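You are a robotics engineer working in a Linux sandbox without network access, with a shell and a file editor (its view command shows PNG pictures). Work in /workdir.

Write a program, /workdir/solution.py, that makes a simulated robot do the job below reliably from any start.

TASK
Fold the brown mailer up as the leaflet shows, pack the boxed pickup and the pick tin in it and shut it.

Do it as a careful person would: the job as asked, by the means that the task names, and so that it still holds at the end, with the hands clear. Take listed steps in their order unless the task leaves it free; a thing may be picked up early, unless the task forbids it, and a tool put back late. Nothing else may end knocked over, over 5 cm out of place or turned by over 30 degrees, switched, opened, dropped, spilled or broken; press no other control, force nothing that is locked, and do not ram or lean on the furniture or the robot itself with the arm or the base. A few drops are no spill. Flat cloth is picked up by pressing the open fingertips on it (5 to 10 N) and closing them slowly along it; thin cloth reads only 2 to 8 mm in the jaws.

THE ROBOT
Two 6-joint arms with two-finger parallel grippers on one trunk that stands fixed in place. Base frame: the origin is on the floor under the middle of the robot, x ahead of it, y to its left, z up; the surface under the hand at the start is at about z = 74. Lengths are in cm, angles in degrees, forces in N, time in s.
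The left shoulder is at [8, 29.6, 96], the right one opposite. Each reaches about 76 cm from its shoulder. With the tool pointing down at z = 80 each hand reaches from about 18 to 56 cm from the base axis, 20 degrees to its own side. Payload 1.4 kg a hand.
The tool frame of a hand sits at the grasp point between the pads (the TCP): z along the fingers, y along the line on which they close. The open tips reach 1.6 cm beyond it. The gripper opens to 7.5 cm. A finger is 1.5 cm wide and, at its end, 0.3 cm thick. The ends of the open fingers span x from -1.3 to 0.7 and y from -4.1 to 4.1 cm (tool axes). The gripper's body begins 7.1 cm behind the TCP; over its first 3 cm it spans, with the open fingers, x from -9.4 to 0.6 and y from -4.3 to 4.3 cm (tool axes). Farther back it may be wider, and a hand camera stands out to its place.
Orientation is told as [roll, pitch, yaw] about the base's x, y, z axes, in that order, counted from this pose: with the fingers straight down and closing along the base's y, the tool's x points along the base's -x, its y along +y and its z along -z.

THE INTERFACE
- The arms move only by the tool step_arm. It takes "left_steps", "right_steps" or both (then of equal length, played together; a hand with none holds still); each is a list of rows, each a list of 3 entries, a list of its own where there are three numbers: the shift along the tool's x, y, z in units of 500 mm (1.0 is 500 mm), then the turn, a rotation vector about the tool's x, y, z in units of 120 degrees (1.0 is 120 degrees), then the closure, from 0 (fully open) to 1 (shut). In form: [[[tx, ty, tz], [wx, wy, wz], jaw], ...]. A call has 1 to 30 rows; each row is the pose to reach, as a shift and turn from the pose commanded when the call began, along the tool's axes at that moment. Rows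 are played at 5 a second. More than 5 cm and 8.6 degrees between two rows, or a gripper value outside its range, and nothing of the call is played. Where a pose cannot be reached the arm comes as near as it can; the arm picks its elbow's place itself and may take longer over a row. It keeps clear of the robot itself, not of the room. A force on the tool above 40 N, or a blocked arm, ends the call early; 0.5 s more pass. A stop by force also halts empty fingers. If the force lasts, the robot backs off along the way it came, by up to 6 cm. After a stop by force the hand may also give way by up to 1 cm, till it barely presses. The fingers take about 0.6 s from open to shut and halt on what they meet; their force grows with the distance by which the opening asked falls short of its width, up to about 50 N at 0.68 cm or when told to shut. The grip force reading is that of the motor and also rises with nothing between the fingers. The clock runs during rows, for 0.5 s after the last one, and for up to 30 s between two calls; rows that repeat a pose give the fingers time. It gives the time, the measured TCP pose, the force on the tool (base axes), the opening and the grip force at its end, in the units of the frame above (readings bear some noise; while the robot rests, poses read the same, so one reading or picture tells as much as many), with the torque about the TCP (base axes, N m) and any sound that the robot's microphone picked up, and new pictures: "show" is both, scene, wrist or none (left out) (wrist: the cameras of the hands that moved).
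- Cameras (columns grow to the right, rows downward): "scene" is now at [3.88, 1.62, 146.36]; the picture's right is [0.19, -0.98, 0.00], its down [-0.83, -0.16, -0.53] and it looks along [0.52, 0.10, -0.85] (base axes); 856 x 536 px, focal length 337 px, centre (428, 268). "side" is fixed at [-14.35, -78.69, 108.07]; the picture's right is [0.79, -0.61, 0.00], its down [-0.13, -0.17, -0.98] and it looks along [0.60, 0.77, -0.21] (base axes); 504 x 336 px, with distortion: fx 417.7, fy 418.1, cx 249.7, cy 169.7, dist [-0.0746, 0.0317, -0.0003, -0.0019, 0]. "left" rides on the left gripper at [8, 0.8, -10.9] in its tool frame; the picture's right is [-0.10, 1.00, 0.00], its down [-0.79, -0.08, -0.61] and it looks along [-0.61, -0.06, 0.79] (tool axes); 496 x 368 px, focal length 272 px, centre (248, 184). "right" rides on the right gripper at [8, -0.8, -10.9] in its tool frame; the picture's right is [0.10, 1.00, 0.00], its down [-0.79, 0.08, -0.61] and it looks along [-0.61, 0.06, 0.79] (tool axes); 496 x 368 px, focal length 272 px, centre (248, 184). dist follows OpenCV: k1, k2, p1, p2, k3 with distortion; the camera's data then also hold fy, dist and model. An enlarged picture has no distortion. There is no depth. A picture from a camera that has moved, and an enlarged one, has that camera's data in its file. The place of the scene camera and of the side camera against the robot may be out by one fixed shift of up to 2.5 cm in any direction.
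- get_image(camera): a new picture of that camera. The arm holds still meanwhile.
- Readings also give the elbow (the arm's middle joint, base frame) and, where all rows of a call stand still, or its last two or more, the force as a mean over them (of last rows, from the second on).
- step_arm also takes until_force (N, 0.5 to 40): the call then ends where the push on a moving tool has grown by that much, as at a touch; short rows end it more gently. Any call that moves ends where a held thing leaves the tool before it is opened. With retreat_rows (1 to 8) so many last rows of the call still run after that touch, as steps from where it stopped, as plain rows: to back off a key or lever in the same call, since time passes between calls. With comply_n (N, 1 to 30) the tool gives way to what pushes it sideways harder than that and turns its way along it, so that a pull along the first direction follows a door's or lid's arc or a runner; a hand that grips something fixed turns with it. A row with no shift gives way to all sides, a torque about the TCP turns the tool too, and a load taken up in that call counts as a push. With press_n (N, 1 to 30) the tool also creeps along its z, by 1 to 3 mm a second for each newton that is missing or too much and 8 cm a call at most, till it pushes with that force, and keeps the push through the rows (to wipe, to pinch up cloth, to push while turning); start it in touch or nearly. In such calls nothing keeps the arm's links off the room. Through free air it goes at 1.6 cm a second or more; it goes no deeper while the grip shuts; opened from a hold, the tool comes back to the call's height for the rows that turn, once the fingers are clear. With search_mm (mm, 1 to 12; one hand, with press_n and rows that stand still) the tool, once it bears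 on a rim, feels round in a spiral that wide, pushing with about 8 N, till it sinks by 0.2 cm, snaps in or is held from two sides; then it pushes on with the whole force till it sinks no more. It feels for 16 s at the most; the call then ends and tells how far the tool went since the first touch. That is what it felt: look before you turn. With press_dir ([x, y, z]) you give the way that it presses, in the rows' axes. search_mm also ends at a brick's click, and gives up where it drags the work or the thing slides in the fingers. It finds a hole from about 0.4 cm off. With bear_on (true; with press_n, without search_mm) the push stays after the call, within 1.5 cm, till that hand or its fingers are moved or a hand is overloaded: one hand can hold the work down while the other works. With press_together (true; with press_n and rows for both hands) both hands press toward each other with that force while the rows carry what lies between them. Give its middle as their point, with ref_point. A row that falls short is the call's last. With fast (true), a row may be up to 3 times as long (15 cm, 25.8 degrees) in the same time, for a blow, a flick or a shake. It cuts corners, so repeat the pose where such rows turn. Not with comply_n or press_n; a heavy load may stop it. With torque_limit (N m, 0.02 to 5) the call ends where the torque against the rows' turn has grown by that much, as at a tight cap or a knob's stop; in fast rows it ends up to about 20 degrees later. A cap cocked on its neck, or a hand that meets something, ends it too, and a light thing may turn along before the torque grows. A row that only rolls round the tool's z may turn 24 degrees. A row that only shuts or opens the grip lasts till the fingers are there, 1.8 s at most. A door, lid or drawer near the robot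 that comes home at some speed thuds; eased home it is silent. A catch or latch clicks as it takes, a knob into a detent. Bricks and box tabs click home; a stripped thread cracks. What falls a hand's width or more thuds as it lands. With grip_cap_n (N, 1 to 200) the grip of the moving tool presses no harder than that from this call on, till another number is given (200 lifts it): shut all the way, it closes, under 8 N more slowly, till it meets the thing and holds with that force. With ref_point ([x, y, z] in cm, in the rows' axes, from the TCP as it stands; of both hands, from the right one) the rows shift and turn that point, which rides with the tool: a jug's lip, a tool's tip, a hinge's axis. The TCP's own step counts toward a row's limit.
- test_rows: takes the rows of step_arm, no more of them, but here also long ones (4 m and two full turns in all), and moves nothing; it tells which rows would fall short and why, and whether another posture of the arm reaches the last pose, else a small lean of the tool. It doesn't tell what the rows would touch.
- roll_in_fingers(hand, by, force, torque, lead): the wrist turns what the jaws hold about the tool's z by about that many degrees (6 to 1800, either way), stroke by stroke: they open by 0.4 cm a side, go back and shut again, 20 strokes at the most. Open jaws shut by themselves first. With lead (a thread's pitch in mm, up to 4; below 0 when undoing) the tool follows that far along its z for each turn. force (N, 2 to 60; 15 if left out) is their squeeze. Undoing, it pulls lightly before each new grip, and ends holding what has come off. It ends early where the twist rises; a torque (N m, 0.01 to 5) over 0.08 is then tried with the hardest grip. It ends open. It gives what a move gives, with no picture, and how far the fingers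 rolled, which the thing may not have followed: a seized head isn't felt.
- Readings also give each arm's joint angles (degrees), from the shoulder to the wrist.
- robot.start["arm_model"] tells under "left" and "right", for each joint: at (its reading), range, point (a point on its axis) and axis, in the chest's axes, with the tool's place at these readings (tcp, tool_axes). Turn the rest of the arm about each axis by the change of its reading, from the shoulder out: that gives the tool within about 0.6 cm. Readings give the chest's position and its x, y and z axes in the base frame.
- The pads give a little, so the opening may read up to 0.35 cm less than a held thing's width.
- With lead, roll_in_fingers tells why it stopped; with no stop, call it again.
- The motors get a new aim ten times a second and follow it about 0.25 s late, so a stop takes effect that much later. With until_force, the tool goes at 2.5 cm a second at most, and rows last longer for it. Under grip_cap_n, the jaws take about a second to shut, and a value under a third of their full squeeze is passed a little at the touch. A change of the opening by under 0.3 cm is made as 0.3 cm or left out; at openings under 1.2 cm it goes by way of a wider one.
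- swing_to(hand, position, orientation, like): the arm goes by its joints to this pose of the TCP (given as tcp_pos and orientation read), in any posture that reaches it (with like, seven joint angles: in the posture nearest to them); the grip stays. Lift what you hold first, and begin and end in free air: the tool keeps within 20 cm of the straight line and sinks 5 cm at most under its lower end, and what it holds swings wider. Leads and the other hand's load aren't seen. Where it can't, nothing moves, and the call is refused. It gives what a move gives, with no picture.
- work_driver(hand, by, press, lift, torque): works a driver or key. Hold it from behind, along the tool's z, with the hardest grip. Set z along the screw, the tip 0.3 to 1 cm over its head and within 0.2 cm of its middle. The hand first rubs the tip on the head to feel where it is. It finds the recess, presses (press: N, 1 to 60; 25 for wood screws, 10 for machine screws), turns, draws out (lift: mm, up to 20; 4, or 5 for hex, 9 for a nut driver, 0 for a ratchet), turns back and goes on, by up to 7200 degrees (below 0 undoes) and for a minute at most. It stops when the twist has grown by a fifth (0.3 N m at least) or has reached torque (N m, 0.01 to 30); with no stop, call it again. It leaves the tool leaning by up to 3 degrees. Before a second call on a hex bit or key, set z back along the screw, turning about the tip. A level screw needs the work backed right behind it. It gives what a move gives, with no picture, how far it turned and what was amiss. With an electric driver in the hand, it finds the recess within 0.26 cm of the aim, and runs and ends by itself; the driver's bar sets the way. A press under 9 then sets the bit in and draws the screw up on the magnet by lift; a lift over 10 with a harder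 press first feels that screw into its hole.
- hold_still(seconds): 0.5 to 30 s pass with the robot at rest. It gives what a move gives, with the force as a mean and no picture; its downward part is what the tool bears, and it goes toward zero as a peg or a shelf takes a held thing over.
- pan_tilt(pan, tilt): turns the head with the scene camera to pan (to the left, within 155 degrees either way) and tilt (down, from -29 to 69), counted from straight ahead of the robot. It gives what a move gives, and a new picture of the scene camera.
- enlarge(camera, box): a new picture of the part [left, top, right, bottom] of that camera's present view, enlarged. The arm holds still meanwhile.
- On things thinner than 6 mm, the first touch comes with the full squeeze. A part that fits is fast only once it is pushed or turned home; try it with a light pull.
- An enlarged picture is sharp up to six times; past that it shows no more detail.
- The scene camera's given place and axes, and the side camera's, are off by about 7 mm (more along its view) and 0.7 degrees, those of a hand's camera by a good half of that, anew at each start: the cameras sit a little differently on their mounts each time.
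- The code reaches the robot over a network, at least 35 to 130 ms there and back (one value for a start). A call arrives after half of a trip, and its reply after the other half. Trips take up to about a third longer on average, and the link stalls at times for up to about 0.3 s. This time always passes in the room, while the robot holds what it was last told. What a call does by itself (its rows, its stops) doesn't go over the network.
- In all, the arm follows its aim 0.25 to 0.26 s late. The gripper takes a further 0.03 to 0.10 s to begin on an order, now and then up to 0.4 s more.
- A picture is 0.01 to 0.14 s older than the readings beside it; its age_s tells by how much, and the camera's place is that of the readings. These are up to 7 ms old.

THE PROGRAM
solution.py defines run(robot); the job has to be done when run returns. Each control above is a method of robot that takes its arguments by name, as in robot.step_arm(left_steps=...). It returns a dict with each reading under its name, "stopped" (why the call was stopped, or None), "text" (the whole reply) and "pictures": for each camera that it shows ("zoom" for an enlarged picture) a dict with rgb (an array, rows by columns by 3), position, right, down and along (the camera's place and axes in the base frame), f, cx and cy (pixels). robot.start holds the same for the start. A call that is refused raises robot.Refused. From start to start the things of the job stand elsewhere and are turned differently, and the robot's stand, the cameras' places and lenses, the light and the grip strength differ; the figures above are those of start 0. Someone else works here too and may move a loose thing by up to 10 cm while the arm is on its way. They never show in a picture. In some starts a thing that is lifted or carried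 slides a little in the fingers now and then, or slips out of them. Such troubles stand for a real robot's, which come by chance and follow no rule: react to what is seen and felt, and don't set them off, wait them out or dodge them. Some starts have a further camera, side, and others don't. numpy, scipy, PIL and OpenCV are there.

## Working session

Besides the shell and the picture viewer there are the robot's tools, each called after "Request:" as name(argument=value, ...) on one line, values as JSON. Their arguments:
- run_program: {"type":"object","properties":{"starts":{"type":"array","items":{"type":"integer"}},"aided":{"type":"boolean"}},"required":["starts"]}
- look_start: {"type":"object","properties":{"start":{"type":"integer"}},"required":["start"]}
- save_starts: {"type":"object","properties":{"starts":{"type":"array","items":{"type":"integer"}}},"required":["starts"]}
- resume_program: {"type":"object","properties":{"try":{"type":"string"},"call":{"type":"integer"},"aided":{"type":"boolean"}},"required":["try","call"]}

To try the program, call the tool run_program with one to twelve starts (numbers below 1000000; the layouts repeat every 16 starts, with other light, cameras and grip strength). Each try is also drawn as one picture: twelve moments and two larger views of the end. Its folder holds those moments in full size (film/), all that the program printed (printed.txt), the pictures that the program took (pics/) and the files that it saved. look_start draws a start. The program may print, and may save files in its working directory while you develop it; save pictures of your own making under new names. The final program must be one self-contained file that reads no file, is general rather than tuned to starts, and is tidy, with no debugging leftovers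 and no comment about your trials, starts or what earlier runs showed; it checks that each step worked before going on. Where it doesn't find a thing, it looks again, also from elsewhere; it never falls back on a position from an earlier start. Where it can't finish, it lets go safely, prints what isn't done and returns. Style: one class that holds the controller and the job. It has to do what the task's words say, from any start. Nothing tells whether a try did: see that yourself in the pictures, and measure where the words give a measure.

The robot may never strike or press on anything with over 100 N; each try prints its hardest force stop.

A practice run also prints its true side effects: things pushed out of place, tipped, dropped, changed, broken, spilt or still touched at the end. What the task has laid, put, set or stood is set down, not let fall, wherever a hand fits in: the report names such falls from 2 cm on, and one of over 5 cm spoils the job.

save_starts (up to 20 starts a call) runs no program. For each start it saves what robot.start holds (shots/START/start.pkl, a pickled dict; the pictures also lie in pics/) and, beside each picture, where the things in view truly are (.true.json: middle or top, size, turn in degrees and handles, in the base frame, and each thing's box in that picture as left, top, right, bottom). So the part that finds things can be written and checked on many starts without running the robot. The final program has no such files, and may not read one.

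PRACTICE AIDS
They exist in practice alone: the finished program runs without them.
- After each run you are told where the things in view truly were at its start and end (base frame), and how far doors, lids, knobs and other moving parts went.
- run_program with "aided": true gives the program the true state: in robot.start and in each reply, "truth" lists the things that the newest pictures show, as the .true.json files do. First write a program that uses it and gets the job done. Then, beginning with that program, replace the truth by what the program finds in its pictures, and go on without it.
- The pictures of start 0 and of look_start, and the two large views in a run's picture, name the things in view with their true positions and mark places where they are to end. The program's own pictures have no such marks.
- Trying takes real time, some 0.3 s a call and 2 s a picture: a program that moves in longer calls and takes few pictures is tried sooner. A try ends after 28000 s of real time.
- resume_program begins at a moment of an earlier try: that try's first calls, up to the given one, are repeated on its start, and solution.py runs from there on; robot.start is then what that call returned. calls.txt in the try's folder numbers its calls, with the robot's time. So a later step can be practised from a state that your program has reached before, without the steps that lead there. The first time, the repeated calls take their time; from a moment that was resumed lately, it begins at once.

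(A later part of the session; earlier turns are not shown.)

```bash
cd /workdir; ls; ls src dev; wc -l src/*
```

```text
__pycache__
dev
pics
runs
shots
solution.py
src
start0
dev:
a1.py
calfit.py
calfit2.py
e1.py
e10.py
e11.py
e12.py
e13.py
e14.py
e15.py
e16.py
e17.py
e18.py
e19.py
e2.py
e20.py
e21.py
e22.py
e23.py
e24.py
e25.py
e26.py
e27.py
e28.py
e29.py
e3.py
e30.py
e31.py
e32.py
e33.py
e34.py
e35.py
e36.py
e37.py
e4.py
e5.py
e6.py
e7.py
e8.py
e9.py
fake.py
flatfit.py
full.py
g1.py
g10.py
g2.py
g3.py
g4.py
g5.py
g6.py
g7.py
g8.py
g9.py
geo.py
harness.py
job.py
k1.py
l
lib0.py
mk
mont.py
r.py
rec.py
recs.py
s1.py
s2.py
sub.py
t1.py
tail.py
tips.py
top.py
tops.py
util.py

src:
00_head.py
10_motion.py
20_fit.py
25_find.py
27_look.py
30_setup.py
40_fold.py
50_pack.py
60_close.py
70_job.py
90_run.py
  337 src/00_head.py
   96 src/10_motion.py
  170 src/20_fit.py
   92 src/25_find.py
   97 src/27_look.py
  123 src/30_setup.py
  231 src/40_fold.py
   89 src/50_pack.py
   81 src/60_close.py
   58 src/70_job.py
   11 src/90_run.py
 1385 total
```

```bash
cd /workdir; cat src/00_head.py src/10_motion.py
```

```text
"""Fold the brown mailer, pack the boxed pickup and the pick tin in it, and shut it.

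Lengths are in cm and angles in degrees. The mailer's frame has its origin on the table under the
middle of the floor panel, X to the right, Y toward the lid and Z up.
"""
import re
from collections import namedtuple

import cv2
import numpy as np
from scipy.optimize import least_squares
from scipy.spatial.transform import Rotation

RIGHT, LEFT = 1, -1
NAME = {RIGHT: 'right', LEFT: 'left'}
TABLE = 74.0
UP = np.array([0.0, 0.0, 1.0])
FINGERS_DOWN = np.diag([-1.0, 1.0, -1.0])
TIP = np.array([0.1, 0.0, 1.6])
CAMERA = np.array([8.0, 0.0, -12.5])  # from the fingertips
WRIST = np.array([-4.3, 0.0, -19.0])
DECK_EDGE = 18.5  # the nearest that a hand's camera may come, for the robot's own body
OPEN = 7.5
CELL = 0.5
MAP = np.stack(np.meshgrid(np.arange(0, 95, CELL), np.arange(-75, 75, CELL), TABLE, indexing='ij'), -1)[:, :, 0]
CARD = 0.3
EAR_IN = 75
K = [1, 0.6, 0.06, 0.4, 1.0]
HINGE = np.array([0.0, 5.64, 7.05])  # the lid's, when the walls stand

# Stages of rolling a side: the outer wall's angle, the fold over it, where the fingertip bears on
# the inner wall, the hand's lean and its opening.
ROLL = ((6, 25, 5, 52, 0), (15, 37, 5.3, 55, 0), (30, 42, 5.5, 60, 2), (45, 48, 5.5, 62, 5), (60, 55, 5.5, 62, 7.5),
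        (75, 62, 5.5, 58, 7.5), (86, 72, 5.3, 50, 7.5), (84, 84, 5, 42, 7.5), (80, 90, 4.6, 38, 7.5),
        (82, 100, 4.5, 33, 7.5), (83, 112, 4.4, 28, 7.5), (84, 124, 4.3, 20, 6.5), (86, 136, 4.2, 12, 5),
        (88, 150, 4, 5, 3.6))

# Where the hands look at the flat blank from: the fingertips' place (ahead, aside, up) and grip()'s angles.
SIGHTS = (((2, 17, 12), 90, 0, 0), ((2, 15, 11), 90, 20, 45), ((-2, 15, 11), 130, 35, 0), ((-5, 14, 12), 175, 30, 0),
          ((6, 16, 9), 90, 15, 10), ((0, 14, 13), 90, 50, 10), ((-2, 15, 12), 170, 25, -40))
WIDE = (40, 40, 25, 15, 8, 4, 3, 3)  # how many pixels away a fit seeks edges, round by round

# Each hand's item: its name, its size (a round one has no length), the height of the fingertips on it,
# how much nearer than its middle they take it, and where they put it in the mailer.
Item = namedtuple('Item', 'name length width height grip_height nearer berth')
ITEM = {RIGHT: Item('pick tin', 0, 5.4, 1.7, 0.55, 0, (3.2, -0.1)),
        LEFT: Item('boxed pickup', 9, 5, 2.7, 1.2, 0.5, (-3.2, -0.2))}

# A waypoint of the fingertips: speed is in cm a row, force is what they are to push with there.
Way = namedtuple('Way', 'point axes gap speed force', defaults=(0.0, 3.0, (0, 0, 0)))


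def vec(*values):
    return np.array(values, float)


def unit(v):
    return v / (np.linalg.norm(v, axis=-1, keepdims=True) + 1e-12)


def turn(v):
    return cv2.Rodrigues(np.radians(np.asarray(v, float)))[0]


def turn_of(matrix):
    return np.degrees(Rotation.from_matrix(matrix).as_rotvec())


def sin(a):
    return np.sin(np.radians(a))


def cos(a):
    return np.cos(np.radians(a))


def atan2(y, x):
    return np.degrees(np.arctan2(y, x))


def wrap(a):
    return (a + 180) % 360 - 180


def tool(fin=90, back=0, side=0):
    """Fingers down with their broad part toward the heading fin; the wrist then leans away from
    that heading by back, and to the right of it by side."""
    return turn([0, 0, fin]) @ turn([side, 0, 0]) @ turn([0, -back, 0]) @ FINGERS_DOWN


def grip(hand, fin=90, back=0, side=0):
    """tool() as told for the right hand, mirrored for the left one."""
    return tool(fin, back, side) if hand == RIGHT else tool(180 - fin, back, -side)


SQUARE = turn([0, 0, -90])  # the mailer's axes when its lid points away from the robot

# The arm: base turn, upper arm, forearm and wrist link (from the vertical), wrist swing and roll.
UPPER_ARM, FOREARM, WRIST_LINK = 26.4, 25.23, 7.38
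WRIST_TO_TCP = vec(4.34, 0, 16.67)
STIFFNESS = vec(250, 300, 220, 15, 14, 9)  # N m a radian
JOINT_STEPS = np.eye(6) + np.pad(np.triu(np.ones((3, 3)), 1), (1, 2))  # how each motor changes those angles


def shoulder(hand):
    return vec(6, -30 * hand, 96)


def joints_of(hand, position, axes):
    """The joint angles for a TCP pose, and how many degrees they keep from the nearest limit."""
    wrist = position - axes @ WRIST_TO_TCP - shoulder(hand)
    heading = atan2(wrist[1], wrist[0])
    local = turn([0, 0, -heading]) @ axes
    link = atan2(local[0, 2], local[2, 2]) % 360
    swing = -np.degrees(np.arcsin(np.clip(local[1, 2], -1, 1)))
    roll = atan2(local[1, 0], local[1, 1])
    out = np.hypot(wrist[0], wrist[1]) - 2 - WRIST_LINK * sin(link)
    up = wrist[2] - WRIST_LINK * cos(link)
    bend = (out ** 2 + up ** 2 - UPPER_ARM ** 2 - FOREARM ** 2) / (2 * UPPER_ARM * FOREARM)
    elbow = np.degrees(np.arccos(np.clip(bend, -1, 1)))
    upper = atan2(out, up) - atan2(FOREARM * sin(elbow), UPPER_ARM + FOREARM * cos(elbow))
    slack = min(elbow - 12 - 100 * max(bend - 1, 0), 161 - elbow, 88 - abs(link - upper - elbow - 13.75),
                88 - abs(swing), 118 - abs(roll), upper + 88)
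    return vec(heading, upper, upper + elbow, link, swing, roll), slack


def pose_of(hand, q):
    out = 2 + UPPER_ARM * sin(q[1]) + FOREARM * sin(q[2]) + WRIST_LINK * sin(q[3])
    up = UPPER_ARM * cos(q[1]) + FOREARM * cos(q[2]) + WRIST_LINK * cos(q[3])
    axes = turn([0, 0, q[0]]) @ turn([0, q[3], 0]) @ turn([q[4], 0, 0]) @ turn([0, 0, q[5]])
    return shoulder(hand) + vec(out * cos(q[0]), out * sin(q[0]), up) + axes @ WRIST_TO_TCP, axes


def turned_by(hand, position, axes, change):
    """A TCP pose after the motors have turned by change."""
    q, _ = joints_of(hand, position, axes)
    before, after = pose_of(hand, q), pose_of(hand, q + change @ JOINT_STEPS)
    return position + after[0] - before[0], after[1] @ before[1].T @ axes


def pushing(hand, position, axes, force):
    """The command that makes the soft joints push with force when the hand is held at this pose."""
    if not np.any(force):
        return position, axes
    nudged = [turned_by(hand, position, axes, step) for step in np.degrees(1e-4) * np.eye(6)]
    torques = np.array([p - position + (a - axes) @ TIP for p, a in nudged]) / 1e-4 @ force / 100
    return turned_by(hand, position, axes, np.degrees(torques / STIFFNESS))


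def room(hand, points, axes):
    """The least margin, in degrees of a joint, that an arm keeps with its fingertips at these points."""
    behind = min(-5, (axes @ CAMERA)[0], (axes @ WRIST)[0] - 2)
    return min(min(joints_of(hand, point - axes @ TIP, axes)[1], 5 * (point[0] + behind - DECK_EDGE)) for point in points)


def easiest(hand, points, options):
    """The first of these tool axes that leaves the arm room at all points, or else the roomiest."""
    return max(options, key=lambda axes: min(room(hand, points, axes), 15))


def clearance(axes, gap):
    """How far the lowest corner of the fingertips lies below their middle."""
    return 0.6 * abs(axes[2, 0]) + (gap / 2 + 0.3) * abs(axes[2, 1])


def blank_panels():
    """The flat blank: for each panel its parent, a point of its crease, the way that it extends
    from there, and its convex outline, which begins and ends on the crease."""
    def both_halves(points):
        return points + [(-x, y) for x, y in reversed(points)]

    panels = {
        'floor': (None, (0, 0), (0, 1), both_halves([(9.33, -5.64), (9.33, 5.64)])),
        'front': ('floor', (0, -5.64), (0, -1), both_halves([(9, -5.64), (9, -12.45)])),
        'back': ('floor', (0, 5.64), (0, 1), both_halves([(9, 5.64), (9, 12.54)])),
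        'lid': ('back', (0, 12.54), (0, 1), both_halves([(8.2, 12.54), (8.2, 23.53)])),
        'tuck': ('lid', (0, 23.53), (0, 1), both_halves(
            [(7.7, 23.53), (7.7, 27.65), (7.5, 28.5), (7.1, 29.1), (6.5, 29.5), (5.7, 29.65)]))}
    ear = [(9, 5.8), (14.05, 5.8), (14.05, 10.7), (11.6, 12.03), (9, 12.24)]
    wing = [(8.2, 12.7), (10.2, 13.3), (11.4, 14.1), (12.2, 14.9), (14.05, 17.3), (14.05, 20.6), (8.2, 22.8)]
    for s in (RIGHT, LEFT):
        for name, parent, outline in (
                ('front ear', 'front', [(x, -y) for x, y in ear]),
                ('back ear', 'back', ear),
                ('wing', 'lid', wing),
                ('outer', 'floor', [(9.33, -5.72), (16.23, -5.72), (16.23, 5.72), (9.33, 5.72)]),
                ('top', ('outer', s), [(16.23, -5.28), (16.92, -5.28), (16.92, 5.28), (16.23, 5.28)]),
                ('inner', ('top', s), [(16.92, -5.28), (23.58, -5.02), (23.58, 5.02), (16.92, 5.28)])):
            panels[name, s] = (parent, (s * outline[0][0], 0), (s, 0), [(s * x, y) for x, y in outline])
    return panels


def outline_samples(panels, step=0.45):
    """Points along the panels' edges: the panel, the point and the edge's outward normal."""
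    owners, points, normals = [], [], []
    for index, (name, (_, _, _, outline)) in enumerate(panels.items()):
        corners = np.array(outline, float)
        for a, b in zip(corners, np.roll(corners, -1, 0)):
            normal = unit(vec(b[1] - a[1], a[0] - b[0]))
            normal *= np.sign(normal @ (a - corners.mean(0)))
            count = max(1, int(np.linalg.norm(b - a) / step))
            for share in (np.arange(count) + 0.5) / count:
                x, y = a + (b - a) * share
                on_notch = y < -12.4 and abs(x) < 1.3
                on_tab = abs(x) > 23.5 and 1.8 < abs(y) < 4.1
                if not (on_notch or on_tab):
                    owners.append(index)
                    points.append((x, y, 0))
                    normals.append((*normal, 0))
    return np.array(owners), np.array(points), np.array(normals)


PANELS = blank_panels()
MIDDLE = vec(0, 4.6, 0)  # of the smallest circle round the flat blank
INDEX = {name: i for i, name in enumerate(PANELS)}
PARENT = [INDEX.get(panel[0]) for panel in PANELS.values()]
CREASE = np.array([(*panel[1], 0) for panel in PANELS.values()], float)
CREASE_AXIS = np.cross([(*panel[2], 0) for panel in PANELS.values()], UP)
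OUTLINE = [np.array([(x, y, 0) for x, y in panel[3]], float) for panel in PANELS.values()]
EDGE_OWNER, EDGE_POINT, EDGE_NORMAL = outline_samples(PANELS)
CARRIED_BY = np.eye(len(PANELS), dtype=bool)
for _child, _parent in enumerate(PARENT[1:], 1):
    CARRIED_BY[_child] |= CARRIED_BY[_parent]


def shape_of(blank):
    """Each panel's rotation and shift from flat coordinates, for blank = (x, y, yaw, creases...)."""
    turns, shifts = [turn([0, 0, blank[2]])], [vec(blank[0], blank[1], TABLE + CARD / 2)]
    for i, parent in enumerate(PARENT[1:], 1):
        turns.append(turns[parent] @ turn(CREASE_AXIS[i] * blank[2 + i]))
        shifts.append(shifts[parent] + (turns[parent] - turns[i]) @ CREASE[i])
    return np.array(turns), np.array(shifts)


def panel_hits(shape, eye, points):
    """For rays from eye through points: the nearest panel met, and where (1 is at the point)."""
    nearest, panel = np.full(len(points), np.inf), np.full(len(points), -1)
    for i, (axes, shift) in enumerate(zip(*shape)):
        start, rays = (eye - shift) @ axes, (points - eye) @ axes
        reach = -start[2] / np.where(np.abs(rays[:, 2]) < 1e-9, 1e-9, rays[:, 2])
        hit = start[:2] + reach[:, None] * rays[:, :2]
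        corners = OUTLINE[i][:, :2]
        along = np.roll(corners, -1, 0) - corners
        cross = along[:, 0] * (hit[:, 1:] - corners[:, 1]) - along[:, 1] * (hit[:, :1] - corners[:, 0])
        better = ((cross > 0).all(1) | (cross < 0).all(1)) & (reach > 0) & (reach < nearest)
        nearest[better], panel[better] = reach[better], i
    return panel, nearest


def project(view, points):
    local = (np.asarray(points, float) - view['eye']) @ view['axes']
    return view['centre'] + view['f'] * local[..., :2] / np.maximum(local[..., 2:], 0.1)


def unproject(view, pixels, height):
    """Where the rays through pixels meet the level that lies height over the table."""
    flat = (np.asarray(pixels, float) - view['centre']) / view['f']
    rays = np.concatenate([flat, np.ones_like(flat[..., :1])], -1) @ view['axes'].T
    return view['eye'] + rays * (TABLE + height - view['eye'][2]) / np.minimum(rays[..., 2:], -1e-3)


def cells_of(points):
    """Base coordinates as pixels of the map."""
    return (np.asarray(points)[..., 1::-1] - MAP[0, 0, 1::-1]) / CELL + 0.5


def filled(outlines, size=MAP.shape[:2]):
    """A mask of the convex hulls of these groups of pixels."""
    mask = np.zeros(size, np.uint8)
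    for pixels in outlines:
        cv2.fillConvexPoly(mask, cv2.convexHull(np.round(8 * np.clip(pixels - 0.5, -4e3, 4e3)).astype(np.int32)), 1, shift=3)
    return mask > 0


def distance_to(mask):
    """How far each cell of the map lies from a mask; inside it, below zero."""
    outside, inside = (cv2.distanceTransform(m.astype(np.uint8), cv2.DIST_L2, 5) for m in (~mask, mask))
    return np.clip((outside - inside) * CELL, -99, 99)


def patches(mask):
    """The pixels of each connected part of a mask, the largest first."""
    count, labels, stats, _ = cv2.connectedComponentsWithStats(mask.astype(np.uint8))
    return [np.argwhere(labels == i)[:, ::-1] + 0.5 for i in 1 + np.argsort(-stats[1:count, cv2.CC_STAT_AREA])[:20]]


def sample(image, pixels):
    pixels = np.clip(pixels - 0.5, -9, 9999).astype(np.float32)
    return cv2.remap(image, pixels[..., 0], pixels[..., 1], cv2.INTER_LINEAR,
                     borderMode=cv2.BORDER_CONSTANT, borderValue=(np.nan,) * 4)


# The estimate: each arm's errors (joint zeros, their slopes, its stand, its camera's mount), the
# scene camera's error, and the blank's place and crease angles.
ARM_SPREAD = np.r_[0.7, 1.5, 1.5, 4, 2.5, 3.5, [0.4] * 6, 0.9, 0.9, 0.9, 0.6, 0.8, 0.5, [0.5] * 3, [0.45] * 3]
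ARM = {RIGHT: slice(0, 24), LEFT: slice(24, 48)}
SCENE = slice(48, 54)
BLANK = slice(54, 56 + len(PANELS))
PLACE = np.arange(54, 57)
WORK_MIDDLE = vec(36, 0, 80)


def true_pose(hand, position, axes, errors):
    """Where a hand truly is when it reads this pose: its joints' zeros are off and its wrist sags."""
    q, _ = joints_of(hand, position, axes)
    middle = vec(45 * hand, 45, 140, 170, 0, 0)
    change = errors[:6] + errors[6:12] * np.radians(q - middle)
    change[3] += 0.5 * sin(q[3])
    change[4] += 0.3 * sin(q[4]) * cos(q[3])
    position, axes = turned_by(hand, position, axes, change)
    stand = turn(errors[15:18])
    return WORK_MIDDLE + stand @ (position - WORK_MIDDLE) + errors[12:15], stand @ axes


class Upset(Exception):
    """A step has gone wrong; a fresh look and another try may mend it."""


class Unfinished(Exception):
    """The job can't be finished; it carries what isn't done."""


class MailerJob:
    """The controller and the job."""

    def __init__(self, robot):
        self.robot = robot
        self.reading = dict(robot.start)
        self.command = {hand: self.read_pose(hand) for hand in NAME}
        self.gap = {hand: self.reading[NAME[hand] + '_width'] for hand in NAME}
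        spread = np.r_[ARM_SPREAD, ARM_SPREAD, [1.5] * 3, [0.7] * 3, 5, 5, 10, [0.2] * (len(PANELS) - 1)]
        self.state, self.doubt = np.zeros(len(spread)), np.diag(spread ** 2)
        self.scene = robot.start['pictures']['scene']
        self.carrying = False
        self.clicks = 0
        self.support = self.clearing = None
        self.unsure = set()

    # ------------------------------------------------------------------ moving

    def call(self, control, **arguments):
        reply = getattr(self.robot, control)(**arguments)
        self.reading.update(reply)
        self.clicks += ' '.join(re.findall('heard:.*', reply['text'])).count('click')
        return reply

    def read_pose(self, hand):
        angles = self.reading[NAME[hand] + '_orientation']
        axes = Rotation.from_euler('xyz', angles, degrees=True).as_matrix() @ FINGERS_DOWN
        return vec(*self.reading[NAME[hand] + '_tcp_pos']), axes

    def width(self, hand):
        return self.reading[NAME[hand] + '_width']

    def frame(self):
        x, y, yaw = self.state[BLANK][:3]
        return vec(x, y, TABLE), turn([0, 0, yaw])

    def true_tip(self, hand):
        position, axes = true_pose(hand, *self.read_pose(hand), self.state[ARM[hand]])
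        return position + axes @ TIP

    def tip(self, hand):
        """The point between a hand's fingertips and the tool's axes, in the mailer's frame."""
        position, axes = true_pose(hand, *self.read_pose(hand), self.state[ARM[hand]])
        origin, frame = self.frame()
        return (position + axes @ TIP - origin) @ frame, frame.T @ axes

    def at(self, point, axes, gap=0.0, speed=3.0, force=(0, 0, 0)):
        """A waypoint that is told in the mailer's frame."""
        origin, frame = self.frame()
        return Way(origin + frame @ point, frame @ axes, gap, speed, frame @ force)

    def aim(self, hand, point, axes):
        """The pose to command so that the fingertips truly come to point."""
        wanted = point - axes @ TIP
        position, turned = wanted, axes
        for _ in range(4):
            got, got_axes = true_pose(hand, position, turned, self.state[ARM[hand]])
            position, turned = position + wanted - got, axes @ got_axes.T @ turned
        return position, turned

    @staticmethod
    def rows_between(start, end, speed):
        """Evenly spaced rows of (position, axes, gap) that take the fingertips along a straight line."""
        tips = [position + axes @ TIP for position, axes, _ in (start, end)]
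        twist = turn_of(start[1].T @ end[1])
        count = int(max(np.linalg.norm(tips[1] - tips[0]) / speed, np.linalg.norm(twist) / min(8, 3 + 2 * speed))) + 1
        rows = []
        for share in np.arange(1, count + 1) / count:
            axes = start[1] @ turn(twist * share)
            rows.append((tips[0] + (tips[1] - tips[0]) * share - axes @ TIP, axes, start[2] + (end[2] - start[2]) * share))
        return rows

    def rows_to(self, hand, waypoints):
        rows = [(*self.command[hand], self.gap[hand])]
        for point, axes, gap, speed, force in waypoints:
            rows += self.rows_between(rows[-1], (*pushing(hand, *self.aim(hand, point, axes), force), gap), speed)
        return rows[1:]

    def move(self, paths, **options):
        """Play each hand's waypoints, both hands at once. Card that slips from between the fingers
        is no reason to stop."""
        rows = {hand: self.rows_to(hand, waypoints) for hand, waypoints in paths.items()}
        while rows:
            count = min(30, max(map(len, rows.values())))
            parts = {hand: (path + path[-1:] * count)[:count] for hand, path in rows.items()}
            steps = {NAME[hand] + '_steps': [
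                [((position - self.command[hand][0]) @ self.command[hand][1] / 50).tolist(),
                 (turn_of(self.command[hand][1].T @ axes) / 120).tolist(), float(np.clip(1 - gap / OPEN, 0, 1))]
                for position, axes, gap in part] for hand, part in parts.items()}
            reply = self.call('step_arm', **steps, **options)
            stop = reply['stopped'] or ''
            if stop:
                count = int((re.findall(r'row (\d+)', stop) or [count])[0])
            for hand, part in parts.items():
                self.command[hand], self.gap[hand] = part[count - 1][:2], part[count - 1][2]
            rows = {hand: path[count:] for hand, path in rows.items() if path[count:]}
            if 'held thing' in stop and not self.carrying:
                rows = {hand: self.rows_between((*self.read_pose(hand), self.gap[hand]), (*self.command[hand], self.gap[hand]), 2)
                        + rows.get(hand, []) for hand in NAME}
                self.command = {hand: self.read_pose(hand) for hand in NAME}
            elif stop or 'out of reach' in reply['text']:
                self.command.update({hand: self.read_pose(hand) for hand in (NAME if stop else parts)})
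                raise Upset(stop or 'a pose is out of reach')

    def go(self, hand, *waypoints, **options):
        self.move({hand: waypoints}, **options)

    def wait(self, seconds):
        while seconds > 0:
            self.call('hold_still', seconds=float(np.clip(seconds, 0.5, 30)))
            seconds -= 30
```

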